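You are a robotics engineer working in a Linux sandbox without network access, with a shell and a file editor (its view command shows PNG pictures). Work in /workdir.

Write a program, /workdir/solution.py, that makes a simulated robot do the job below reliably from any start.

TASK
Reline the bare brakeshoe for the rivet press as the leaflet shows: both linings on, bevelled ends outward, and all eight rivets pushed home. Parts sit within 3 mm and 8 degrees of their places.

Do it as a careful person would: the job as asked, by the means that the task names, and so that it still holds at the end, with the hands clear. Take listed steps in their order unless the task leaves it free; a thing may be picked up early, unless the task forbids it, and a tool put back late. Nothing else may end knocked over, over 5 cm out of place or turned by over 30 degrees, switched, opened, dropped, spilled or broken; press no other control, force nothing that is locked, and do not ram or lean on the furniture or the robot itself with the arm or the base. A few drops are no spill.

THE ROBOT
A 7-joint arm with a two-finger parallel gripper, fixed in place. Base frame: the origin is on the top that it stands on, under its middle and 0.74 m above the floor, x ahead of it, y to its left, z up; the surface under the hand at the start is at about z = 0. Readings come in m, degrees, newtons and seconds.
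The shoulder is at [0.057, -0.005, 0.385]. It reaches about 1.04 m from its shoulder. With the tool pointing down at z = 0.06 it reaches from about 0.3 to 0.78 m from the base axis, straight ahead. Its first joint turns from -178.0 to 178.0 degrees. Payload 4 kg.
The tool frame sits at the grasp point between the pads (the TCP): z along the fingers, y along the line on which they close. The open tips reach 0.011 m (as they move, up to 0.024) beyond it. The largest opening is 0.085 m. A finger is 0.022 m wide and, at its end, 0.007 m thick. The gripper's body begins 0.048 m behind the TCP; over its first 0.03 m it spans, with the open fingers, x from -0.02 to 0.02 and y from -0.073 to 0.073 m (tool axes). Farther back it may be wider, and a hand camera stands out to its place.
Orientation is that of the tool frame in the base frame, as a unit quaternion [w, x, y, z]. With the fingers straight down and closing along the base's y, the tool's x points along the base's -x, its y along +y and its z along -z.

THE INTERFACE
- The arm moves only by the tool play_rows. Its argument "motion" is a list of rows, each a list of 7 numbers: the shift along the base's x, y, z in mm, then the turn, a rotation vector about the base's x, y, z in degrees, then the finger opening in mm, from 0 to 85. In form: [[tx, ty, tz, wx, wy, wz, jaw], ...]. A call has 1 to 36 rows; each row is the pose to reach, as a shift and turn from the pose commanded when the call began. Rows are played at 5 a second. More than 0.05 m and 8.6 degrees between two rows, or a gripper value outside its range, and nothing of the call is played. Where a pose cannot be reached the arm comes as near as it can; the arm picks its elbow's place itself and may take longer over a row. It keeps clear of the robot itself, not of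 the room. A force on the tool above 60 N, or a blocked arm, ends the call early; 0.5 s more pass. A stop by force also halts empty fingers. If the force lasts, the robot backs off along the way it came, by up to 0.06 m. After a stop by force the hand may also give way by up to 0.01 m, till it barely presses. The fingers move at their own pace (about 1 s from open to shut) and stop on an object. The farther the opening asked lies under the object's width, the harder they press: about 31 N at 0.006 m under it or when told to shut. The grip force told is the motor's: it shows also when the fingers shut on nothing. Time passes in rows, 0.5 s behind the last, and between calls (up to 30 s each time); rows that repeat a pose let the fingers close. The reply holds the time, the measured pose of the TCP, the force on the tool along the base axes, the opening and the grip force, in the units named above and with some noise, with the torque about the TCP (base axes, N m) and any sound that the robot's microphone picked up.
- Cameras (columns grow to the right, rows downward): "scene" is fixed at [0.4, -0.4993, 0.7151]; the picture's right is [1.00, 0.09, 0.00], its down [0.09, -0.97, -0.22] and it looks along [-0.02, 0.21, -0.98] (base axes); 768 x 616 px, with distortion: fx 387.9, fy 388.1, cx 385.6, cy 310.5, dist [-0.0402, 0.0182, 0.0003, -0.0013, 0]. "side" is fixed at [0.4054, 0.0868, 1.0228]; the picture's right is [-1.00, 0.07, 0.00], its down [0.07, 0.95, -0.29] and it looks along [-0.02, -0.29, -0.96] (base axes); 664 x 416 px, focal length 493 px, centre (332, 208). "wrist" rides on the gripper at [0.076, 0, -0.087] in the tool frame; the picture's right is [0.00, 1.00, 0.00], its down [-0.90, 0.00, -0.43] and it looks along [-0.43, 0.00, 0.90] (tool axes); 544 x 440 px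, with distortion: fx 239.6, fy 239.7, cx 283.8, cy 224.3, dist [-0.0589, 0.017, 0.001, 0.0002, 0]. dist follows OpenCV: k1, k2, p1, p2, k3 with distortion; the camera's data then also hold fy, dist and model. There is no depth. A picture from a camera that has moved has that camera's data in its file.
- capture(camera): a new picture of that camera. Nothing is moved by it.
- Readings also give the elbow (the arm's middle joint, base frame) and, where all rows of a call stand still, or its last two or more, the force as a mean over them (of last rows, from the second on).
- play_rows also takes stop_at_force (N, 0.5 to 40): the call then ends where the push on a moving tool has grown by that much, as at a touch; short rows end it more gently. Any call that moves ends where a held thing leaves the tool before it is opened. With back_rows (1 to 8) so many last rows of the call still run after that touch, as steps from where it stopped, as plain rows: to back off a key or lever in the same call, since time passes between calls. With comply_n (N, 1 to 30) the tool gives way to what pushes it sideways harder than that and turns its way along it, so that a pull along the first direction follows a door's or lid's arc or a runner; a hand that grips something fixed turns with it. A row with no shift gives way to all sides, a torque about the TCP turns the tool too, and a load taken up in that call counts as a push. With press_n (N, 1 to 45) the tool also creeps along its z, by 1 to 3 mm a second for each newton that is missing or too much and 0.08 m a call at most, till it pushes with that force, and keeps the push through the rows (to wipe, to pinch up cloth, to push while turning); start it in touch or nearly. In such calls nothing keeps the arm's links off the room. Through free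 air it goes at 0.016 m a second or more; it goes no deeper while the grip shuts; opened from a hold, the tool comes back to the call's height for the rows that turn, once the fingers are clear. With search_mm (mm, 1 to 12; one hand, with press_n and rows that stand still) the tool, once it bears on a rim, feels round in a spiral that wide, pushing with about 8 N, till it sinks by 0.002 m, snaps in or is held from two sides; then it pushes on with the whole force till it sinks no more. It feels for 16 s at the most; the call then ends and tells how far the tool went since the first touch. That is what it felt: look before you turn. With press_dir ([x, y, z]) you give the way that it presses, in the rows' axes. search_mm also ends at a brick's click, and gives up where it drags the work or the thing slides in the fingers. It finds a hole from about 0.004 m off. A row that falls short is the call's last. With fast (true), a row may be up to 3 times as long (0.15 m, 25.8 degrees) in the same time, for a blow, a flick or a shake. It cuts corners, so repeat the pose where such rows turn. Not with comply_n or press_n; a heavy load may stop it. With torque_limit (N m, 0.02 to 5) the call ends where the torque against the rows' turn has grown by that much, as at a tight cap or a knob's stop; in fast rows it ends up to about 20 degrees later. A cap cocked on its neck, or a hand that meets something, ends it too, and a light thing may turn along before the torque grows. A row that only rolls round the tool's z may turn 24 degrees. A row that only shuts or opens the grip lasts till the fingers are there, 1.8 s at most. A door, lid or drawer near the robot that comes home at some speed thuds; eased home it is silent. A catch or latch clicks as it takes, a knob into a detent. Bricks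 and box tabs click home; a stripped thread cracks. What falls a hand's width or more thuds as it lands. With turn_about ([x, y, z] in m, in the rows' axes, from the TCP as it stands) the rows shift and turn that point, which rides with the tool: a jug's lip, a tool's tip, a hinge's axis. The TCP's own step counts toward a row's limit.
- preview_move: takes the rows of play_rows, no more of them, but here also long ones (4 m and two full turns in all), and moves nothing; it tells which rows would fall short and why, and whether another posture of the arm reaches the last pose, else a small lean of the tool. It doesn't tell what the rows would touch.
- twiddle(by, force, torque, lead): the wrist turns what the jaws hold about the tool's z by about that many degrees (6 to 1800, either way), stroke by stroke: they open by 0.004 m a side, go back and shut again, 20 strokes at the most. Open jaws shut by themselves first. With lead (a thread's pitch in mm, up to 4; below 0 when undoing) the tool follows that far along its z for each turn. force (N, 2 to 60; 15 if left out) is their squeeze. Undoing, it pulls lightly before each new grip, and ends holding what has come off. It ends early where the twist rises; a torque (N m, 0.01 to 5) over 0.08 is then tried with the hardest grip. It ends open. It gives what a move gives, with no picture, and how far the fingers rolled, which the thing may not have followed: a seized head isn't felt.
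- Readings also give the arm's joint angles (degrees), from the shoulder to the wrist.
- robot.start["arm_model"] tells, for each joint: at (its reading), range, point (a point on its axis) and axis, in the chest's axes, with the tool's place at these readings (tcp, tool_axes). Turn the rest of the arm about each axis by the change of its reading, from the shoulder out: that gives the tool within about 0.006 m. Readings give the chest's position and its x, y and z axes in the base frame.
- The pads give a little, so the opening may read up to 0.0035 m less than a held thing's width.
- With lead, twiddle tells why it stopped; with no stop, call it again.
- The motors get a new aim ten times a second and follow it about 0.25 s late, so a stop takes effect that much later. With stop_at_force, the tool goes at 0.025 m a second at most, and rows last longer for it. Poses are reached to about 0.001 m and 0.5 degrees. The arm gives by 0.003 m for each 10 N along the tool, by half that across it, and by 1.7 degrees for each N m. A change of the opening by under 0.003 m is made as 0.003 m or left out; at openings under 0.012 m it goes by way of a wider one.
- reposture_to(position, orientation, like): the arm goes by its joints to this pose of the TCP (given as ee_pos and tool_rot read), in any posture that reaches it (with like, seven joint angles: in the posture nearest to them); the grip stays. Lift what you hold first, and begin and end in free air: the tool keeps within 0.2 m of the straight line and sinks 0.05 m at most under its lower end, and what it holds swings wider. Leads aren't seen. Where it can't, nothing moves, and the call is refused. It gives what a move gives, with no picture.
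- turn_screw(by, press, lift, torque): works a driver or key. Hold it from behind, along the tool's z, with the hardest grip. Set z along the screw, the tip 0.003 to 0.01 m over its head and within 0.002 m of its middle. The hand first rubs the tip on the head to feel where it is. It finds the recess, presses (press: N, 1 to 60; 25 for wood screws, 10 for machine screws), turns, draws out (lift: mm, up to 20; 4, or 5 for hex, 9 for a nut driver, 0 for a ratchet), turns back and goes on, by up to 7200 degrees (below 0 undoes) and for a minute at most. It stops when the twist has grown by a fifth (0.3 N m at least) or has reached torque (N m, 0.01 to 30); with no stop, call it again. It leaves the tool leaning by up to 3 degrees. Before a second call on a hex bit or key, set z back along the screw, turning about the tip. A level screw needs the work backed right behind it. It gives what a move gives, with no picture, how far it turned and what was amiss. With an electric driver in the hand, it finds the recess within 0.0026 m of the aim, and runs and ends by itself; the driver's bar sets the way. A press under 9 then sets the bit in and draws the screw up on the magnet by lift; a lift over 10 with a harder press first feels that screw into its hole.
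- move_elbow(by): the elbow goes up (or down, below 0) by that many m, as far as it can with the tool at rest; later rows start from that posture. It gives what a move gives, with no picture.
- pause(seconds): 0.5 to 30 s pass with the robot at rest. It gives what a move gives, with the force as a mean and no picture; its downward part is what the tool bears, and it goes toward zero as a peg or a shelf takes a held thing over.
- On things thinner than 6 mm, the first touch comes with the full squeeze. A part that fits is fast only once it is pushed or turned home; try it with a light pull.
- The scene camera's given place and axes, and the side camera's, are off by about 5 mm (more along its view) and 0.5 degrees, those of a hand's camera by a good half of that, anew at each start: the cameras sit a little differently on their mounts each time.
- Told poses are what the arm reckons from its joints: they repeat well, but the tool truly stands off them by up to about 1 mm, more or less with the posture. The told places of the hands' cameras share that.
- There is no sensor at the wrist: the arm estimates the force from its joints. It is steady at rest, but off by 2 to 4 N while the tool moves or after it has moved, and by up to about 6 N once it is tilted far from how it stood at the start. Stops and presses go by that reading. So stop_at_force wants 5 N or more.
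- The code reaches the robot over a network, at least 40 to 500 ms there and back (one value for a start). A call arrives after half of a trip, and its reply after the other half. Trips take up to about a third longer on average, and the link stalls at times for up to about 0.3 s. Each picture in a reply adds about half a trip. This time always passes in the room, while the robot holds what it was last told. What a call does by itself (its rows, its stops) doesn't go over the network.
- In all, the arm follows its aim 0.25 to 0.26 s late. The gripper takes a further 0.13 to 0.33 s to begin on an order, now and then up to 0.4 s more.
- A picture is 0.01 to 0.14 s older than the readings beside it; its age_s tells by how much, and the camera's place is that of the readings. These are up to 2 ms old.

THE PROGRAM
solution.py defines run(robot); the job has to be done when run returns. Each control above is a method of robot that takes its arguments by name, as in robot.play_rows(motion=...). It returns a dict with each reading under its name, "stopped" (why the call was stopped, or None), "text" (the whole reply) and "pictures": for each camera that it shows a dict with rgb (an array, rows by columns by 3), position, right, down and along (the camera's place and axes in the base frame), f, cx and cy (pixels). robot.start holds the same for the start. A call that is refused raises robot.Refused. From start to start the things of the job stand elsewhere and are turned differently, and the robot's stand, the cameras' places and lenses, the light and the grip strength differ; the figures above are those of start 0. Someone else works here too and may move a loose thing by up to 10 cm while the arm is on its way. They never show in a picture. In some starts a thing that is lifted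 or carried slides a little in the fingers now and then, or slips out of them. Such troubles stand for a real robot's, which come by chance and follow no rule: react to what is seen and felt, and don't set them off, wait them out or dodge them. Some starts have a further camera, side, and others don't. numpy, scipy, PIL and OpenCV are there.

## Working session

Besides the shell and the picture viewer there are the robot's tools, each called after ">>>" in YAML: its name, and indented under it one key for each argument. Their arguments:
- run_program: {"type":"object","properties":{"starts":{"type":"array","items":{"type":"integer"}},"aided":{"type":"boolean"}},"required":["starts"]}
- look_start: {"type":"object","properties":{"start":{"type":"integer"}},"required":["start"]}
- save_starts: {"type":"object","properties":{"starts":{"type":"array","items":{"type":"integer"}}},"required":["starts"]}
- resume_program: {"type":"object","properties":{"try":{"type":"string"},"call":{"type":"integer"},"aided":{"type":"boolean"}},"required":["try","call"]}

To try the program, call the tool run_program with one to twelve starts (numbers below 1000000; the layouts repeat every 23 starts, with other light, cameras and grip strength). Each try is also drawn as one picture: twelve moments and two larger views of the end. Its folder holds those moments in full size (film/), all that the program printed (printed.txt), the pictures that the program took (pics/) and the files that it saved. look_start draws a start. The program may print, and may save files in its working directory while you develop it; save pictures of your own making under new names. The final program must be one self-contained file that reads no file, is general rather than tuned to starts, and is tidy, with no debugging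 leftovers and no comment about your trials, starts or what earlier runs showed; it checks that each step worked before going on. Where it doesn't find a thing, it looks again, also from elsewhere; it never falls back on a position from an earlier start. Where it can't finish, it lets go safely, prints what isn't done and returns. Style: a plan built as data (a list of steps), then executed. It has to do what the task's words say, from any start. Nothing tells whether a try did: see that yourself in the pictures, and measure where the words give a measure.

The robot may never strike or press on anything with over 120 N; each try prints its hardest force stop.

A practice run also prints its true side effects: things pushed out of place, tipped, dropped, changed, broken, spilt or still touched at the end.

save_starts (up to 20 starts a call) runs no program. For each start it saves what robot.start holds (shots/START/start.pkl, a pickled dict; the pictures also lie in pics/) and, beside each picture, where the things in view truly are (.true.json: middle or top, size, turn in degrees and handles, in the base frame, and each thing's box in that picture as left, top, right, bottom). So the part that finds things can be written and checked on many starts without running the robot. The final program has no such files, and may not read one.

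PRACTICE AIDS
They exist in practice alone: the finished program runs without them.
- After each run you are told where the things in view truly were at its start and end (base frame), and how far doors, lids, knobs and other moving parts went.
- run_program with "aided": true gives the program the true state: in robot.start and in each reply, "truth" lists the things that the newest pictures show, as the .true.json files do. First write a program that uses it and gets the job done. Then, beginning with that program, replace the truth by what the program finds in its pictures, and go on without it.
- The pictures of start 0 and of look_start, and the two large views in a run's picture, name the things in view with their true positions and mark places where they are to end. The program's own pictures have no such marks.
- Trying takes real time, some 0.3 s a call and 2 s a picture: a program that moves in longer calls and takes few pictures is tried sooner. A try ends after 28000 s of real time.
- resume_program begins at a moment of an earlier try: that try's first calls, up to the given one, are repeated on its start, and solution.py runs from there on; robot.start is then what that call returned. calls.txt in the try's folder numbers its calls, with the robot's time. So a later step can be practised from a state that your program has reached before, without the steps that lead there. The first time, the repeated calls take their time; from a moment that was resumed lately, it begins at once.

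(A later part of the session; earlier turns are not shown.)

```bash
cd /workdir && cat src/30_shoe.py src/40_parts.py src/45_things.py
```

```text
# ---------------------------------------------------------------- finding the shoe

def pattern_mean(maps, points, yaw, cell):
    """For each cell, the mean over a turned pattern of points round it; there is a map for each height."""
    offsets = np.round(carry(turn(z=yaw), points)[:, :2] / cell).astype(int)
    return sum(np.roll(maps[z], -offset, (0, 1)) for offset, z in zip(offsets, points[:, 2])) / len(points)


def shoe_guesses(views, centre, span, cell):
    """Likely board poses, best first: a dark arch on a blue plate with wood all round."""
    rim = np.r_[cloud(np.linspace(-135, 135, 8), (-38, 38), (CRADLE_TOP,)), cloud((-141, 141), (-25, 0, 25), (CRADLE_TOP,))]
    around = np.r_[cloud(np.linspace(-140, 140, 6), (-62, 62), (BOARD_TOP,)), cloud((-168, 168), (-35, 0, 35), (BOARD_TOP,))]
    arch = np.round(carry(SHOE_AXIS, on_arc(SHOE_RADIUS, *cloud((-36, -22, -7, 7, 22, 36), (-19, 19)).T)))
    steps = np.arange(-span, span + 1, cell)
    floor = grid(centre[0] + steps, centre[1] + steps, (0,))[:, :, 0]
    yaws = np.arange(0, 180, 3)
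    scores = np.zeros((len(yaws),) + floor.shape[:2], np.float32)
    for view in views:
        blueness, lightness = view.blueness(), view.lightness()
        wood = ramp(-blueness, 0.03, 0.13)
        dark = ramp(np.average(lightness, weights=wood + 1e-6) - lightness, 0, 0.4) * ramp(-blueness, -0.15, -0.05)
        patterns = []
        for layer, points in ((ramp(blueness, 0.05, 0.18), rim), (wood, around), (dark, arch)):
            patterns.append(({z: np.prod(view.read(layer, floor + z * UP), 0) for z in set(points[:, 2])}, points))
        for score, yaw in zip(scores, yaws):
            blue_rim, wood_around, dark_arch = (pattern_mean(maps, points, yaw, cell) for maps, points in patterns)
            score += blue_rim * wood_around ** 3 * dark_arch
    guesses = []
    for cell_index in peaks(scores.max(0), round(150 / cell), 0.05)[:3]:
        board = shift(*floor[cell_index]) @ turn(z=yaws[scores.argmax(0)[cell_index]])
        guesses.append(board if at(inv(board))[1] < 0 else board @ turn(z=180))
    return guesses


def calibrate(views, board, mount):
    """Fits the board's pose, the wrist camera's seat and the arm's small errors to the bare shoe and the finger pads."""
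    slack = [20, 20, 0.7, 0, 0, 5] + [3, 3, 5, 0.3, 0.3, 0.3] + [0.3] * 3 * len(views)
    board = shift(*at(board)[:2]) @ turn(z=bearing(board[:3, 0]))
    pads = [posed(view.tool, pad_model(view.gap)) for view in views]
    change = np.zeros(len(slack))
    for view in views:
        view.seat(mount)

    def models(trial):
        shoes = [posed(shift(*error) @ nudge(board, trial[:6]), SHOE_EDGES) for error in trial[12:].reshape(-1, 3)]
        return [np.vstack([shoe, pad]) if reach < 4 else shoe for shoe, pad in zip(shoes, pads)]

    def misses(trial):
        return np.concatenate([match.misses(view, model[:, :3], view.tool @ nudge(mount, trial[6:12]))
                               for view, model, match in zip(views, models(trial), matches)])

    for reach in (12, 10, 8, 6, 4, 3, 3, 2, 1.5, 1.5):
        matches = [match_edges(view, model, reach) for view, model in zip(views, models(change))]
        change = settle(misses, change, slack, reach / 4)
        for view in views:
            view.seat(nudge(mount, change[6:12]))
    support = (abs(misses(change)) < 1).sum() / max(1, sum(match.expected for match in matches))
    return nudge(board, change[:6]), nudge(mount, change[6:12]), support


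def board_tint(views, board):
    """The colour of the board behind the shoe."""
    wood = carry(board, cloud(np.arange(-200, 200, 8), np.arange(70, 170, 8), (BOARD_TOP,)))
    return np.median(np.vstack([tints[seen] for tints, seen in (view.read(view.tints(), wood) for view in views)]), 0)


# ---------------------------------------------------------------- finding linings

LINING_SEEN = 0.6


def lining_guesses(view):
    """Poses for each four dark spots that are spaced like a lining's bores."""
    pits = cv2.morphologyEx(cv2.GaussianBlur(view.lightness(), (0, 0), 1), cv2.MORPH_BLACKHAT, disc(31))
    tan = cv2.blur(ramp(-view.blueness(), 0.03, 0.13), (31, 31)) > 0.6
    spots = np.array(peaks(cv2.GaussianBlur(pits, (0, 0), 3) * view.open * tan, 15, 0.2)[:50], float).reshape(-1, 2)[:, ::-1]
    pairs = [(a, b) for a, b in itertools.combinations(spots, 2) if 16 < norm(b - a) < 80]
    bores = np.array([at(BORES[k]) for k in (2, 0, 1, 3)]) * (1, 1, 0)
    for (a, b), (c, d) in itertools.combinations(pairs, 2):
        c, d = (c, d) if (b - a) @ (d - c) > 0 else (d, c)
        along, across = (c + d - a - b) / 2, (b + d - a - c) / 2
        area = along[1] * across[0] - along[0] * across[1]
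        if norm(b - a - d + c) < 0.4 * norm(across) and 1.2 < abs(area) / (across @ across) < 3.4:
            rays = view.rays(np.array([a, b, c, d] if area > 0 else [b, a, d, c]))
            _, turns, places, errors = cv2.solvePnPGeneric(bores, rays, np.eye(3), None, flags=cv2.SOLVEPNP_IPPE)
            for rotation, place, error in zip(turns, places, np.ravel(errors)):
                pose = view.camera @ shift(*place.ravel()) @ turn(*np.degrees(rotation.ravel())) @ shift(z=5)
                if error * view.focus[0] < 2 and 0 < at(pose)[2] < 135 and axis(pose)[2] > 0.4:
                    yield pose


def fit_lining(views, guess, slack, reaches=(6, 4, 3, 2, 1.5)):
    """A lining's pose and its support. Its sides match anywhere along its arc, so the bores have to match too."""
    pose, support = fit_edges(views, LINING_EDGES, guess, slack, reaches)
    return pose, min(support, edge_support(views, posed(pose, BORE_EDGES), contrast=20))


def fit_either_way(views, guess):
    """The better of the two ways round that a lining may lie: its pose and its support."""
    fits = [fit_lining(views, guess @ turn(z=spin), (5, 5, 5, 5, 5, 5)) for spin in (0, 180)]
    return max(fits, key=lambda fit: edge_support(views, posed(fit[0], LINING_EDGES)))


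def find_linings(views, hints=()):
    """The poses of the linings that lie face up in these pictures. Hints are poses at which one is expected."""
    def rough_poses():
        for view in views:
            for guess in lining_guesses(view):
                for start in (guess, shift(*at(guess)) @ turn(z=bearing(guess[:3, 0]))):
                    if not any(near(start, pose, 40) and support > 0.75 for pose, support in fits):
                        pose, support = fit_lining([view], start, (8, 8, 12, 10, 10, 6), (8, 6, 4, 3, 2))
                        if support > 0.4:
                            yield pose

    fits, found = [], []
    for pose in itertools.chain(hints, rough_poses()):
        fits.append(fit_either_way(views, pose))
    for pose, support in sorted(fits, key=lambda fit: -fit[1]):
        if support > LINING_SEEN and not any(near(pose, other, 40) for other in found):
            found.append(pose)
    return found


# ---------------------------------------------------------------- finding rivets

def cylinder(radius, low, high, count=24):
    rim = circle_edge(radius, count)[:, :3]
    return np.r_[rim + low * UP, rim + high * UP]


RIVET_HULLS = (cylinder(HEAD_RADIUS, -HEAD_HALF, HEAD_HALF),
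               np.r_[cylinder(SHANK_RADIUS, CHAMFER - SHANK_END, -HEAD_HALF), cylinder(SHANK_RADIUS - CHAMFER, -SHANK_END, 0, 12)])
RIVET_MIDDLE = -8 * UP
RIVET_TOP = cylinder(HEAD_RADIUS + 0.5, HEAD_HALF, HEAD_HALF + 4)


def standing(place):
    return shift(*place) @ shift(z=SHANK_END)


def head_down(place):
    return shift(*place) @ shift(z=HEAD_HALF) @ turn(y=180)


def lying(place, yaw):
    """A rivet on its side, with its head towards this bearing."""
    return shift(*place) @ turn(z=yaw) @ shift(-RIVET_MIDDLE[2], 0, HEAD_RADIUS + 0.2) @ turn(y=81)


def inside_rivet(view, pose, pixels):
    """How far each pixel lies inside the outline of a rivet at this pose."""
    head, end = view.project(carry(pose, [(0, 0, 0), (0, 0, -SHANK_END)]))
    angles = bearing(end - head) + np.arange(0, 360, 15)
    normals = np.array([cos(angles), sin(angles)])
    spread = normals.T @ pixels.T
    outlines = [(view.project(carry(pose, hull)) @ normals).max(0) for hull in RIVET_HULLS]
    return np.maximum(*((outline[:, None] - spread).min(0) for outline in outlines))


class Brass:
    """Where a picture shows brass: yellower than the board, or a small white glint."""

    def __init__(self, view, board_tint, glints=True):
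        yellow, red, bright = cv2.split(view.tints() - board_tint)
        white = ramp(bright, 0, 0.1) * ramp(-red, 0.02, 0.06) * ramp(yellow, -0.45, -0.35)
        glint = specks(white * ramp(prominence(bright, 31), 0.06, 0.16), 45)
        self.view = view
        self.share = np.minimum(ramp(yellow, 0.1, 0.3) + glint * glints, 1)

    def patch(self, pose, radius=19):
        """The pixels round a rivet, with their shares of brass."""
        middle = carry(pose, RIVET_MIDDLE)
        half = int(min(radius * self.view.focus[0] / max(carry(inv(self.view.camera), middle)[2], 60), 50))
        offsets = cloud(range(-half, half + 1), range(-half, half + 1))
        pixels = np.round(self.view.project(middle)) + offsets[norm(offsets) <= half]
        pixels = pixels[sample(self.view.open, pixels) > 0.99]
        return self.view, pixels, sample(self.share, pixels)


def rivet_score(patches, pose):
    """How much brass a rivet at this pose explains, and its support: 1 if brass fills its outline and ends there."""
    depth = np.concatenate([inside_rivet(view, pose, pixels) for view, pixels, _ in patches])
    share = np.concatenate([share for _, _, share in patches])
    cover, halo = ramp(depth, -1, 1), (depth > -4.5) & (depth < -2)
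    gain = cover @ (2 * share - cover)
    return gain, gain / max(cover @ cover, 60) - 2 * share[halo].sum() / max(halo.sum(), 1)


def fit_rivet(maps, guess, slack):
    """Fits a rivet's outline to the brass. Gives the pose, the brass explained and the support."""
    patches = [brass.patch(guess) for brass in maps]
    change = np.zeros(6)

    def misses(trial):
        return np.concatenate([ramp(inside_rivet(view, nudge(guess, trial), pixels), -softness, softness) - share
                               for view, pixels, share in patches])

    for softness in (3, 3, 2, 2, 1.5, 1, 1, 1):
        change = settle(misses, change, slack, 2)
    return nudge(guess, change), *rivet_score(patches, nudge(guess, change))


def brass_spots(maps, board, centre, span):
    """Places on the bench over which the pictures agree on brass, best first."""
    steps = np.arange(-span, span + 1, 2.0)
    floor = grid(centre[0] + steps, centre[1] + steps, (0,))[:, :, 0]
    floor[..., 2] = floor_height(floor)
    floor = carry(board, floor)
    views, layers = [brass.view for brass in maps], [np.log(brass.share + 0.05) for brass in maps]
    score = 0
    for height in (3, 7, 12, 17, 22):
        agreed, count = vote(views, layers, floor + height * UP)
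        score = np.maximum(score, ndimage.gaussian_filter(np.exp(agreed) * (count > 1), 1.5))
    return [floor[cell] for cell in peaks(score, 7, 0.25)[:24]]


def rivet_at(maps, place):
    """The best of the ways that a rivet may rest at a place, as fit_rivet gives it."""
    patches = [brass.patch(standing(place), 25) for brass in maps]
    on_side = [lying(place, yaw) @ shift(z=slide) for yaw in range(0, 360, 20) for slide in (-6, 0)]
    on_side = sorted(on_side, key=lambda pose: -rivet_score(patches, pose)[0])
    reverse = next(pose for pose in on_side if axis(pose) @ axis(on_side[0]) < 0)
    fits = [fit_rivet(maps, pose, (4, 4, 2, 1, 1, 0)) for pose in (standing(place), head_down(place))]
    fits += [fit_rivet(maps, pose, (2, 4, 4, 15, 3, 0)) for pose in (on_side[0], reverse)]
    return best_of(fits)


def grounded(pose, board):
    """A rivet's pose, set down on the table, the board or the cradle plate if it is nearly there."""
    lowest = carry(inv(board) @ pose, np.vstack(RIVET_HULLS))[:, 2].min()
    drop = min((lowest - floor for floor in (0, BOARD_TOP, CRADLE_TOP)), key=abs)
    return shift(z=-drop) @ pose if abs(drop) < 5 else pose


def find_rivets(maps, board, centre, span):
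    """The poses of the loose rivets round a place of the board's frame, the surest first."""
    fits = [rivet_at(maps, place) for place in brass_spots(maps, board, centre, span)]
    found = []
    for pose, _, support in sorted(fits, key=lambda fit: -fit[1]):
        if support > 0.35 and all(norm(carry(pose, RIVET_MIDDLE) - carry(other, RIVET_MIDDLE)) > 11 for other in found):
            found.append(grounded(pose, board))
    return found


def brass_in_bore(maps, bore):
    """The share of a bore's mouth that shows brass, or glares as brightly as the lining round it; None if it is hidden."""
    mouth = carry(bore, np.vstack([cylinder(radius, -1, -1, 8) for radius in (1.5, 3, 4)]))
    surround, layers = carry(bore, cylinder(BORE_RADIUS + 3, 0, 0)), []
    for brass in maps:
        lightness = brass.view.lightness()
        lining = np.percentile(brass.view.read(lightness, surround)[0], 75)
        layers.append(np.maximum(brass.share, lightness > lining - 0.15))
    share, count = vote([brass.view for brass in maps], layers, mouth)
    return np.average(share, weights=count) if count.mean() > 0.7 else None


# ---------------------------------------------------------------- finding what stands in the way

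def on_leaflet(across, up):
    return carry(turn(x=-LEAFLET_LEAN), cloud(across, (0,), up))


def leaflet_points(views, board, board_tint):
    """The leaflet, found by its white margin; no points if the pictures don't show it."""
    cell, half = 3, LEAFLET_HALF
    tints = [view.tints() - board_tint for view in views]
    whites = [ramp(-tint[..., 0], 0.08, 0.15) * ramp(tint[..., 2], -0.05, 0.15) for tint in tints]
    margin, beside = (np.round(np.r_[on_leaflet(np.linspace(10 - half, half - 10, 12), (inset,)),
                                     on_leaflet((inset - half, half - inset), (15, 35, 55, 75, 95))]) for inset in (4, -5))
    floor = grid(np.arange(-540, 541, cell), np.arange(60, 480, cell), (0,))[:, :, 0]
    maps = {z: vote(views, whites, carry(board, floor + z * UP))[0] for z in {*margin[:, 2], *beside[:, 2]}}
    yaws = np.arange(-24, 25, 1.0)
    scores = np.array([pattern_mean(maps, margin, yaw, cell) - pattern_mean(maps, beside, yaw, cell) for yaw in yaws])
    best = np.unravel_index(scores.argmax(), scores.shape)
    pose = board @ shift(*floor[best[1:]]) @ turn(z=yaws[best[0]])
    sheet = np.r_[on_leaflet(np.linspace(-half, half, 54), np.arange(0, 60, 8)),
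                  on_leaflet(np.linspace(-half, half, 22), np.linspace(70, LEAFLET_LENGTH, 13))]
    return carry(pose, sheet) if scores[best] > 0.25 else np.empty((0, 3))


def cloth_points(views, board):
    """The outside of the heap that looks blue from everywhere, apart from the cradle."""
    floor = grid(np.arange(-640, 641, 6), np.arange(-200, 280, 6), (0,))[:, :, 0]
    layers = [ramp(view.blueness(), 0.05, 0.15) for view in views]
    heap = (abs(floor[..., 0]) > CRADLE_X + 40) | (abs(floor[..., 1]) > CRADLE_Y + 40)
    points = []
    for height in range(6, 135, 8):
        blue, count = vote(views, layers, carry(board, floor[heap] + height * UP))
        heap[heap] = (blue > 0.85) & (count > 1)
        heap = ndimage.binary_fill_holes(heap)
        inner = ndimage.binary_erosion(heap)
        points.append(floor[heap & ~inner] + height * UP)
        heap = inner
    return carry(board, np.vstack(points + [floor[heap] + height * UP]))
```

```bash
cd /workdir && cat src/50_arm.py src/60_bench.py
```

```text
# ---------------------------------------------------------------- the arm

def wrist_of(tool):
    """The wrist's centre, from the shoulder."""
    return at(tool) - HAND_LENGTH * axis(tool) - SHOULDER


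def attitude(tool):
    """The tool's lean from straight down (a rotation vector) and the bearing of its camera side."""
    lean = swing(-UP, axis(tool))
    return lean, bearing((turn(*-lean) @ tool)[:3, 0])


def tool_pose(place, lean, heading):
    return shift(*place) @ turn(*lean) @ turn(z=heading) @ POINT_DOWN


def plain_posture(tool):
    """Roughly the joint angles that reach a pose with the elbow up."""
    wrist = wrist_of(tool)
    span = np.clip(norm(wrist), NEAREST, FARTHEST)
    rise = np.degrees(np.arccos((UPPER_ARM ** 2 + span ** 2 - FOREARM ** 2) / (2 * UPPER_ARM * span)))
    elbow = np.degrees(np.arccos((span ** 2 - UPPER_ARM ** 2 - FOREARM ** 2) / (2 * UPPER_ARM * FOREARM)))
    shoulder = angle_between(UP, wrist) - rise
    hand = turn(y=-shoulder - elbow) @ turn(z=-bearing(wrist)) @ tool
    roll = (bearing(axis(hand)) + 90) % 180 - 90
    bend = np.copysign(angle_between(UP, axis(hand)), axis(hand)[0])
    spin = bearing(-(turn(y=-bend) @ turn(z=-roll) @ hand)[:3, 0])
    return np.array([bearing(wrist), shoulder, 0, elbow, -roll, bend, -spin])


def winding(tool):
    """The bearing of the camera side, counted so that the wrist is wound least."""
    outward = bearing(wrist_of(tool))
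    return outward + wrap(attitude(tool)[1] - outward)


def strain(tool):
    """How awkward a pose is for the arm: 0 if easy, infinite if out of reach."""
    span = norm(wrist_of(tool))
    if not NEAREST <= span <= FARTHEST:
        return np.inf
    bend, spin = plain_posture(tool)[5:]
    wound = abs(wrap(attitude(tool)[1] - bearing(wrist_of(tool))))
    if abs(bend) > 112 or wound > 160:
        return np.inf
    return (2 * ramp(-span, -NEAREST - 25, -NEAREST) + 2 * ramp(span, FARTHEST - 30, FARTHEST)
            + 2 * ramp(bend, 95, 112) + ramp(-bend, -12, 20) + 2 * ramp(max(wound, abs(spin)), 115, 160))


def within_reach(tool):
    """The pose, drawn level towards or away from the shoulder as far as the arm needs."""
    wrist = wrist_of(tool)
    span = np.clip(norm(wrist), NEAREST, FARTHEST)
    level = np.sqrt(max(span ** 2 - wrist[2] ** 2, 0))
    return shift(*(unit(wrist[:2]) * level - wrist[:2])) @ tool


def aloft(tool, lean=22):
    """A pose in free air and close to the robot, leaning outward. The wrist is straight at a lean of 35 degrees."""
    outward = unit(wrist_of(tool) * (1, 1, 0))
    wrist = SHOULDER + 280 * outward + 150 * UP
    return tool_pose(wrist, lean * np.cross(outward, UP), attitude(tool)[1]) @ shift(z=HAND_LENGTH)


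def straight(start, goal, step=40.0):
    """Poses along the direct way from start to goal."""
    count = int(max(norm(at(goal) - at(start)) / step, norm(turn_of(goal @ inv(start))) / 8)) + 1
    return [between(start, goal, (k + 1) / count) for k in range(count)]


class Arm:
    """The robot's controls in terms of poses: tool is the pose that it reads, aim the one that it was told."""

    def __init__(self, robot):
        self.robot = robot
        self.note(robot.start)
        self.jaw = min(self.gap, WIDE_OPEN)
        self.cameras = list(robot.start["pictures"])
        self.mount = inv(self.tool) @ told_camera(robot.start["pictures"]["wrist"])

    def note(self, reading, aim=None):
        """Takes in a reading. A stop sets the aim anew; it is then the mean of the readings, which scatter round it."""
        w, x, y, z = reading["tool_rot"]
        self.tool = shift(*np.array(reading["ee_pos"]) * 1000)
        self.tool[:3, :3] = Rotation.from_quat([x, y, z, w]).as_matrix()
        self.gap = reading["finger_gap"] * 1000
        self.joints = reading["joint angles"]
        self.stopped = reading["stopped"]
        if aim is None or self.stopped or not near(aim, self.tool, 2, 1.5):
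            self.aim, self.readings = self.tool, 1
        else:
            self.readings = min(self.readings + 1, 8)
            self.aim = between(aim, self.tool, 1 / self.readings)

    def look(self, name="wrist"):
        picture = self.robot.capture(camera=name)["pictures"][name]
        return View(picture, self.tool, self.gap, self.mount) if name == "wrist" else View(picture)

    def rows(self, poses):
        rows, rotation = [], np.zeros(3)
        for pose in poses:
            short = turn_of(pose @ inv(self.aim))
            long = short - 360 * unit(short)
            rotation = short if norm(short - rotation) <= norm(long - rotation) else long
            rows.append(np.r_[at(pose) - at(self.aim), rotation, self.jaw].tolist())
        return rows

    def follow(self, poses, **options):
        """Plays poses that lie close together. Tells whether they all were played."""
        while poses:
            rows = list(itertools.takewhile(lambda row: norm(row[3:6]) < 170, self.rows(poses[:35])))
            last, poses = poses[len(rows) - 1], poses[len(rows):]
            self.note(self.robot.play_rows(motion=rows + rows[-1:], **options), last)
            if not self.stopped and not near(self.tool, last, 1.4, 1):
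                self.note(self.robot.pause(seconds=0.6), last)
            if self.stopped or not near(self.tool, last, 8, 6):
                return False
            if poses:
                poses = straight(self.aim, poses[0], 45) + poses[1:]
        return True

    def go(self, poses):
        if not self.follow(poses):
            raise Setback(self.stopped or "the arm fell short")

    def move(self, goal, step=10.0):
        self.go(straight(self.aim, goal, step))

    def touch(self, goal, force=6):
        """Goes slowly towards a pose till something is met. Gives the way that is left."""
        self.follow(straight(self.aim, goal, 2.5), stop_at_force=force)
        return norm(at(self.aim) - at(goal))

    def grip(self, opening):
        self.jaw = opening
        self.follow([self.aim] * 2)

    def preview(self, poses):
        stride = len(poses) // 30 + 1
        return self.robot.preview_move(motion=self.rows(poses[::-1][::stride][::-1]))["text"]

    def can_follow(self, poses):
        return "would fall short" not in self.preview(poses)

    def can_reach(self, goal):
        return "no clear posture" not in self.preview(self.route(goal, 200))

    def heading(self):
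        """The bearing of the camera side, counted on as far as the wrist is wound."""
        outward = bearing(wrist_of(self.aim))
        wound = self.joints[6] + self.joints[4] * cos(self.joints[5])
        return outward + wound + wrap(attitude(self.aim)[1] - outward - wound)

    def twisted(self):
        return abs(self.joints[2]) > 60 or abs(self.joints[4]) > 125

    def raise_elbow(self):
        if abs(self.joints[2]) > 40:
            with contextlib.suppress(self.robot.Refused):
                self.note(self.robot.move_elbow(by=0.3), self.aim)

    def route(self, goal, level):
        """Poses up to a height, across and down to a goal, with the camera turning round the outside."""
        first = np.r_[at(self.aim)[:2], max(level, at(self.aim)[2]), attitude(self.aim)[0], self.heading()]
        last = np.r_[at(goal)[:2], max(level, at(goal)[2]), attitude(goal)[0], winding(goal)]
        count = int(max(norm((last - first)[:3]) / 38, norm((last - first)[3:]) / 7.5)) + 2
        corners = straight(self.aim, tool_pose(first[:3], first[3:6], first[6]))
        corners += [tool_pose(s[:3], s[3:6], s[6]) for s in np.linspace(first, last, count)[1:]]
        corners += straight(corners[-1], goal)
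        poses = [self.aim]
        for corner in corners:
            poses += straight(poses[-1], within_reach(corner), 45)
        return poses[1:]

    def unwind(self, goal):
        """Goes to a pose in free air by the joints, into the plain posture. Tells whether there was a way."""
        x, y, z, w = Rotation.from_matrix(goal[:3, :3]).as_quat().tolist()
        place, joints = (at(goal) / 1000).tolist(), plain_posture(goal).tolist()
        with contextlib.suppress(self.robot.Refused):
            self.note(self.robot.reposture_to(position=place, orientation=[w, x, y, z], like=joints))
            return True
        return False


# ---------------------------------------------------------------- the loose parts

@dataclass
class Grip:
    """How a part sits in the hand. A rough grip only serves to move it to where it can be taken well."""
    pose: np.ndarray
    width: float
    drawback: float
    rough: bool = False
    on_floor: bool = False
    play: float = 11

    @property
    def opening(self):
        return self.width + self.play

    def tool(self, part_pose):
        return part_pose @ inv(self.pose)


def between_pads(width, lean, across, depth):
    """A pose in the tool's frame: leaning about the closing line, off the pads' middle, this far over their lower corner."""
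    behind = (depth - (PAD_HALF - abs(across)) * sin(abs(lean))) / cos(lean)
    return shift(across, 0, tip_reach(width) - behind) @ turn(y=180 + lean)


def spun(pose):
    return [pose @ turn(z=spin) for spin in range(0, 360, 12)]


class Lining:
    name, width = "lining", 2 * HALF_WIDTH
    body = np.array([at(along_lining(*place)) for place in
                     cloud(np.linspace(-LINING_ARC, LINING_ARC, 17), np.linspace(-HALF_WIDTH, HALF_WIDTH, 8))])
    hull = np.r_[body * (1.03, 1.08, 1), body * (1, 1.08, 1) - 10 * UP]

    def __init__(self, pose):
        self.pose = pose

    def alike(self):
        return [self.pose]

    def grips(self):
        """Across its width. In a good grip the pads end short of its inner face, so that they miss the shoe."""
        for lean, spin in itertools.product(range(-36, 37, 6), (0, 180)):
            for along in (0, -5, 5, -10, 10):
                pose = between_pads(self.width, lean, 0.18 * lean, 7.5) @ turn(z=spin) @ inv(along_lining(along))
                yield Grip(pose, self.width, abs(lean) / 15 + 3 * ramp(lean, 15, 36) + abs(along) / 6)
            for roll in (-10, 10):
                pose = between_pads(self.width, lean, 0.1 * lean, 13) @ turn(x=roll) @ turn(z=spin)
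                yield Grip(pose, self.width, abs(lean) / 15 + 2, rough=True)

    def stops(self, spots):
        """Where it may be put down for a new grip."""
        return [Lining(spot @ shift(z=LINING_RISE) @ turn(z=yaw)) for spot in spots for yaw in (0, 180)]

    def refit(self, view, tint, guess):
        """Its pose by a picture from close by, and whether that shows it."""
        pose, support = fit_lining([view], guess, (4, 4, 2, 2, 2, 3))
        return pose, support > LINING_SEEN

    def refit_held(self, view, tint, guess):
        """The same in the fingers, where it may have slid or swung."""
        fits = []
        for slide, lean in itertools.product((0, -7, 7, -14, 14), (0, -8, 8, -16, 16, -24, 24)):
            start = guess @ turn(y=lean) @ shift(x=slide)
            fits.append(fit_lining([view], start, (5, 1, 3, 2, 8, 1), (8, 6, 4, 3, 2, 1.5)))
            if fits[-1][1] > 0.78:
                break
        pose, support = best_of(fits)
        return pose, support > LINING_SEEN


class Rivet:
    name, width, length = "rivet", 2 * HEAD_RADIUS, HEAD_HALF + SHANK_END
    body = hull = np.vstack(RIVET_HULLS)[::3]

    def __init__(self, pose):
        self.tilt = angle_between(axis(pose), UP)
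        self.stands, self.lies = self.tilt < 45, 45 <= self.tilt < 135
        self.pose = shift(*at(pose)) @ turn(z=bearing(axis(pose))) @ turn(y=self.tilt) if self.lies else pose

    def alike(self):
        return [self.pose] if self.lies else spun(self.pose)

    def grips(self):
        """Across its head, best with the shank leaning into the camera's view; by the shank if it is head down."""
        if self.stands:
            for lean, drawback in ((22, 0), (16, 0.4), (28, 0.4), (34, 1), (40, 2), (8, 3), (0, 5)):
                yield Grip(between_pads(self.width, lean, min(0.25 * lean, 6), 5.5 + lean / 30), self.width, drawback)
        elif self.lies:
            for (pose, width, drawback), spin, play in itertools.product(self.floor_holds(), (0, 180), (11, 6)):
                yield Grip(turn(z=spin) @ pose @ turn(y=self.tilt), width, drawback + spin / 90 + (11 - play) / 2, True, True, play)
        else:
            for lean in (-40, -25, 0, 25, 40):
                pose = between_pads(2 * SHANK_RADIUS, lean, 0, 9) @ turn(y=180) @ shift(z=13)
                yield Grip(pose, 2 * SHANK_RADIUS, 0, rough=True)

    def floor_holds(self):
        """Pose, width and drawback for a rivet on its side: across its head, across its shank, or from end to end."""
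        depth, shank = HEAD_RADIUS - 0.5, 2 * SHANK_RADIUS
        for lean, across in [(lean, 7 * np.sign(lean)) for lean in (-45, -38, -30, -15, 0, 15, 30)] + [(0, -7), (0, 7)]:
            yield between_pads(self.width, lean, across, depth), self.width, abs(across) / 10
            yield between_pads(self.length, lean, across, depth) @ turn(z=90) @ shift(x=10), self.length, 5 + abs(lean) / 15
        for lean, overlap in itertools.product((0, -10), (9, 15)):
            yield between_pads(shank, lean, -PAD_HALF, depth) @ shift(x=SHANK_END - overlap), shank, 4 - overlap / 10

    def stops(self, spots):
        """Where it may be put down for a new grip: on its end if possible, else so that it comes to lie."""
        on_side = [lying(at(spot), bearing(spot[:3, 0]) + yaw) for spot in spots for yaw in (0, 180)]
        if self.stands or self.lies:
            return [Rivet(pose) for pose in [standing(at(spot)) for spot in spots] + on_side]
        return [Rivet(pose) for pose in [pose @ turn(y=30) for pose in on_side] + [head_down(at(spot)) for spot in spots]]

    def refit(self, view, tint, guess):
        """Its pose by a picture from close by, and whether that shows it."""
        pose, _, support = fit_rivet([Brass(view, tint)], guess, (0.1, 4, 4, 10, 0.1, 0) if self.lies else (4, 4, 0.05, 0, 0, 0))
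        return pose, support > 0.35

    def refit_held(self, view, tint, guess):
        """The same in the fingers, where it may have slid or swung.

        The head's top mirrors the light, so it is left out where enough else is in view.
        """
        pose, slant = guess, angle_between(axis(guess), at(view.camera) - at(guess))
        for last in (False, False, True):
            steady = slant > 66 or last and angle_between(axis(pose), axis(guess)) < 6
            brass = Brass(view.without([carry(pose, RIVET_TOP)]), tint, glints=False) if slant > 28 else Brass(view, tint)
            pose, _, support = fit_rivet([brass], guess, (3, 1, 0, 2, 0 if steady else 5, 0))
        return pose, support > 0.4


def same(part, other):
    return part.name == other.name and near(part.pose, other.pose, 0.9 * part.width)


def tip_corners(gap):
    return cloud((-PAD_HALF, PAD_HALF), (-gap / 2, gap / 2), (tip_reach(gap),))


def protrusion(grip):
    """How far a held rivet's end stands out beyond the finger tips."""
    return SHANK_END + carry(inv(grip.pose), tip_corners(grip.width))[:, 2].min()


# ---------------------------------------------------------------- keeping clear

def hand_boxes(gap):
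    """The hand as boxes in the tool's frame: low corner, high corner, the margin wanted round it."""
    tip, half = tip_reach(gap), gap / 2
    links = max(half + 31, 56)
    boxes = [(-20, -links, -62, 20, links, tip - 37, 4),
             (-20, -70, -100, 20, 70, -62, 5),
             (-42, -42, -200, 42, 42, -80, 10),
             (-70, -70, -400, 70, 70, -200, 20),
             (40, -22, -130, 103, 22, -76, 8),
             (-68, -25, -135, -35, 25, -85, 8),
             (0, -48, -178, 80, 48, -135, 10)]
    for thickness, low, high, margin in ((7.5, tip - 15, tip, 0), (14, tip - 38, tip - 15, 1)):
        boxes += [(-PAD_HALF, y, low, PAD_HALF, y + thickness, high, margin) for y in (half, -half - thickness)]
    return np.array(boxes)


def pedestal_points():
    """The plate that the robot stands on, its first link and the camera mast."""
    plate = cloud(np.linspace(-120, 120, 13), np.linspace(-120, 225, 19), (104,))
    posts = [cylinder(radius, z, z + 30, 12) + (x, y, 0)
             for x, y, radius in ((SHOULDER[0], 0, 55), (-50, 160, 45)) for z in range(110, 440, 60)]
    return np.vstack([plate] + posts)


SHOE_HULLS = [carry(SHOE_AXIS, on_arc(*cloud((SHOE_RADIUS - 4, LINING_RADIUS + 2), (angle, angle + 12), (-29, 29)).T))
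              for angle in range(-48, 48, 12)]


def fixture_points():
    """The lined shoe, the rivet holders and the board's rim, in the board's frame."""
    shoe = carry(SHOE_AXIS, on_arc(LINING_RADIUS, *cloud(np.linspace(-54, 54, 45), np.linspace(-22, 22, 5)).T))
    holders = [ring + circle_edge(RING_RADIUS, 12)[:, :3] for ring in RINGS]
    rim = [cloud(np.arange(-BOARD_X, BOARD_X, 5), BOARD_Y, (BOARD_TOP,)), cloud((-BOARD_X, BOARD_X), np.arange(*BOARD_Y, 5), (BOARD_TOP,))]
    return np.vstack([shoe] + holders + rim)


def fence_points():
    """Behind the leaflet's top and beyond the bench's far corner the room is unknown, so the hand keeps out."""
    heights = np.arange(20, 700, 40)
    return np.r_[cloud(np.arange(-470, 800, 30), (380,), heights), cloud((-470,), np.arange(200, 380, 30), heights)]


def floor_height(points):
    """The height of the table, board or cradle plate under points of the board's frame."""
    x, y = abs(points[..., 0]), points[..., 1]
    on_board = (x < BOARD_X) & (y > BOARD_Y[0]) & (y < BOARD_Y[1])
    return np.where((x < CRADLE_X) & (abs(y) < CRADLE_Y), CRADLE_TOP, BOARD_TOP * on_board)


def lifted(tool, height):
    """The pose raised as steeply as it can be without moving along the closing line."""
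    closing = tool[:3, 1]
    return shift(*unit(UP - closing * closing[2]) * height) @ tool


CUBE = cloud((0, 1), (0, 1), (0, 1))


@dataclass
class Move:
    """How to take a part, and where to put it down if it needs a new grip on its way."""
    cost: float
    part: object
    grip: Grip
    tool: np.ndarray
    stop: object = None


def cheapest(moves):
    return min((move for move in moves if move and move.cost < np.inf), key=lambda move: move.cost, default=None)


class Space:
    """The room that the hand has among the things on the bench, and the choice of poses in it."""

    def __init__(self, board, things, failed, heading):
        self.board, self.failed, self.heading = board, failed, heading
        self.things = np.vstack([np.empty((0, 3))] + things)
        self.points = np.vstack([pedestal_points(), carry(board, np.r_[fixture_points(), fence_points()]), self.things])

    def room(self, tool, boxes):
        """The room that each box has beyond its margin."""
        local = carry(inv(tool), self.points)
        local = local[(abs(local[:, :2]) < 140).all(1)].T
        low, high = boxes[:, :3], boxes[:, 3:6]
        beyond = np.maximum(low[..., None] - local, local - high[..., None])
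        room = (np.sqrt((np.maximum(beyond, 0) ** 2).sum(1)) + np.minimum(beyond.max(1), 0)).min(1, initial=50)
        corners = carry(inv(self.board) @ tool, low[:, None] + (high - low)[:, None] * CUBE)
        return np.minimum(room, (corners[..., 2] - floor_height(corners)).min(1) + FLOOR_DOUBT) - boxes[:, 6]

    def effort(self, tools):
        """What speaks against these poses: strain, lean, a long turn, and having failed there before."""
        failures = sum(near(tools[0], pose, 45, 22) for pose in self.failed)
        lean, twist = angle_between(axis(tools[0]), -UP), abs(winding(tools[0]) - self.heading)
        return max(map(strain, tools)) + lean / 40 + twist / 200 + 2 * failures ** 2

    def easiest(self, choices, gap):
        """The cost and the value of the best choice. Each is a drawback, the poses that it needs and a value."""
        boxes, best = hand_boxes(gap), (np.inf, None)
        costs = [drawback + self.effort(tools) for drawback, tools, _ in choices]
        for cost, (_, tools, value) in sorted(zip(costs, choices), key=lambda pair: pair[0]):
            if cost >= best[0]:
                break
            room = np.min([self.room(tool, boxes) for tool in tools], 0)
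            cost += 2 * (ramp(-room, -12, 0) ** 2).sum()
            if room.min() > 0 and cost < best[0]:
                best = cost, value
        return best

    def picks(self, part):
        """For each grip that the part can be taken with, the easiest way to do so."""
        moves = []
        for grip in part.grips():
            choices = [(grip.drawback, (tool, lifted(tool, STANDOFF)), tool) for tool in map(grip.tool, part.alike())]
            cost, tool = self.easiest(choices, grip.opening)
            if tool is not None:
                moves.append(Move(cost, part, grip, tool))
        return moves

    def placing(self, grip, targets):
        """The cost of bringing a held part to the easiest of these poses, and that pose."""
        return self.easiest([(0, (tool, lifted(tool, STANDOFF)), tool @ grip.pose) for tool in map(grip.tool, targets)], grip.opening)

    def free_spots(self, part):
        """Empty places on the board between the shoe and the leaflet."""
        spots = [self.board @ shift(x, 112, BOARD_TOP) for x in (0, -70, 70, -140, 140)]
        size = norm(part.body).max() + 20
        return [spot for spot in spots if norm((self.things - at(spot))[:, :2]).min(initial=size) >= min(size, 75)]

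    def plan(self, part, goal, stops):
        """The first move on a part's way, with at most so many stops. The goal gives the end poses that suit a grip."""
        picks = self.picks(part)

        def towards(targets):
            return cheapest(replace(pick, cost=pick.cost + self.placing(pick.grip, targets(pick.grip))[0]) for pick in picks)

        def by_way_of(stop):
            first = towards(lambda grip: stop.alike())
            onward = first and self.plan(stop, goal, stops - 1)
            return onward and replace(first, cost=first.cost + onward.cost + 5, stop=stop)

        detours = map(by_way_of, part.stops(self.free_spots(part)) if stops else [])
        return towards(goal) or cheapest(itertools.islice(filter(None, detours), 2))

    def viewpoint(self, mount, target, distance, side, slant, heading=None):
        """A pose from which the wrist camera sees a point, as nearly as may be from this bearing and slant."""
        wished = turn(z=side) @ turn(y=slant)
        for stray in (0, 12, 25, 40):
            choices = []
            for way, spin, pitch in itertools.product(range(0, 360, 60 if stray else 360), range(0, 360, 20), (0, 10, 20)):
                back = axis(wished @ turn(z=way) @ turn(y=stray))
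                tool = turn(z=spin) @ POINT_DOWN
                tool = turn(*swing(axis(tool @ mount @ turn(x=pitch)), -back)) @ tool
                tool = shift(*(target + back * distance - at(tool @ mount))) @ tool
                astray = 0 if heading is None else abs(wrap(spin - heading))
                choices.append((astray / 20 + abs(pitch - 10) / 40, (tool, shift(z=-15) @ tool), tool))
            tool = self.easiest(choices, WIDE_OPEN)[1]
            if tool is not None:
                return tool
        return None
```

```bash
cd /workdir && awk 'length > 120 {print FILENAME":"FNR": "length}' src/*.py; cat dev/sub.py; cat dev/build.sh; python -m pyflakes --version 2>&1 | head -1; cat dev/s.py | head -60
```

```text
src/20_view.py:160: 123
src/20_view.py:167: 122
src/30_shoe.py:11: 124
src/30_shoe.py:12: 125
src/30_shoe.py:36: 121
src/40_parts.py:10: 125
src/40_parts.py:66: 131
src/40_parts.py:180: 123
src/45_things.py:13: 123
src/60_bench.py:22: 125
src/60_bench.py:93: 132
src/60_bench.py:104: 124
src/60_bench.py:113: 122
src/60_bench.py:117: 129
src/60_bench.py:128: 122
src/60_bench.py:180: 139
src/60_bench.py:269: 134
src/60_bench.py:282: 125
src/60_bench.py:297: 123
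src/70_job.py:6: 122
src/70_job.py:13: 131
src/70_job.py:66: 123
src/70_job.py:88: 135
src/70_job.py:141: 124
src/70_job.py:146: 123
src/70_job.py:149: 129
src/70_job.py:186: 122
src/70_job.py:261: 133
src/70_job.py:324: 130
src/70_job.py:358: 125
src/70_job.py:394: 135
src/70_job.py:431: 129
src/70_job.py:439: 122
def sub(f,a,b):
    import glob; f=glob.glob('/workdir/src/%s*'%f)[0]
    s=open(f).read(); assert s.count(a)==1,(f,a,s.count(a)); open(f,'w').write(s.replace(a,b))
cd /workdir; cat src/*.py "$@" dev/trace.py dev/rec.py > solution.py; python -m py_compile solution.py; rm -rf __pycache__
python3.13: No module named pyflakes
# summary of a run: s.py RUN
exec(open('/workdir/dev/ld.py').read())
import re
for d in sorted(glob.glob('/workdir/runs/%s_*'%sys.argv[1]),key=lambda d:int(d.split('start')[1])):
    N=open(d+'/notes.txt').read().split('\n'); tries=''; k=0; push=[]
    for l in N:
        if 'insert_rivet>touch' in l: k+=1
        if 'STEP' in l and k: tries+='%x'%k; k=0
    print('---',d.split('_')[-1],'feels',tries,'unwinds',sum('unwind' in l for l in N),'relays',sum('put_down>survey' in l for l in N),'misfit',[l.split()[2] for l in N if 'misfit' in l and float(l.split()[2])<20][:8])
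    for l in N:
        if l and '>' not in l[:40] and '== STEP' not in l and 'preview_move' not in l and not ('!!' in l and 'left the tool' in l): print('   ',l[:150])
    L=Log(d)
    if L.truth:
        sh=L.things('brakeshoe') or [t for v in L.views for t in v.truth if 'brakeshoe' in t['name']]; TB=inv(shift(*C(sh[0])[:2])@turn(z=sh[0]['yaw'])); T=[t for v in L.views[-4:] for t in v.truth]+L.end
        want=[carry(lining_seat(s)@b,(0,0,-14.4)) for s in (-1,1) for b in BORES]
        print('    truth: rivets',[round(float(min(norm(carry(TB,C(t))-w) for t in T if 'rivet' in t['name'])),1) for w in want],'max force',max(norm(np.array(r['force'])) for _,_,r in L.log if 'force' in r).round())
```

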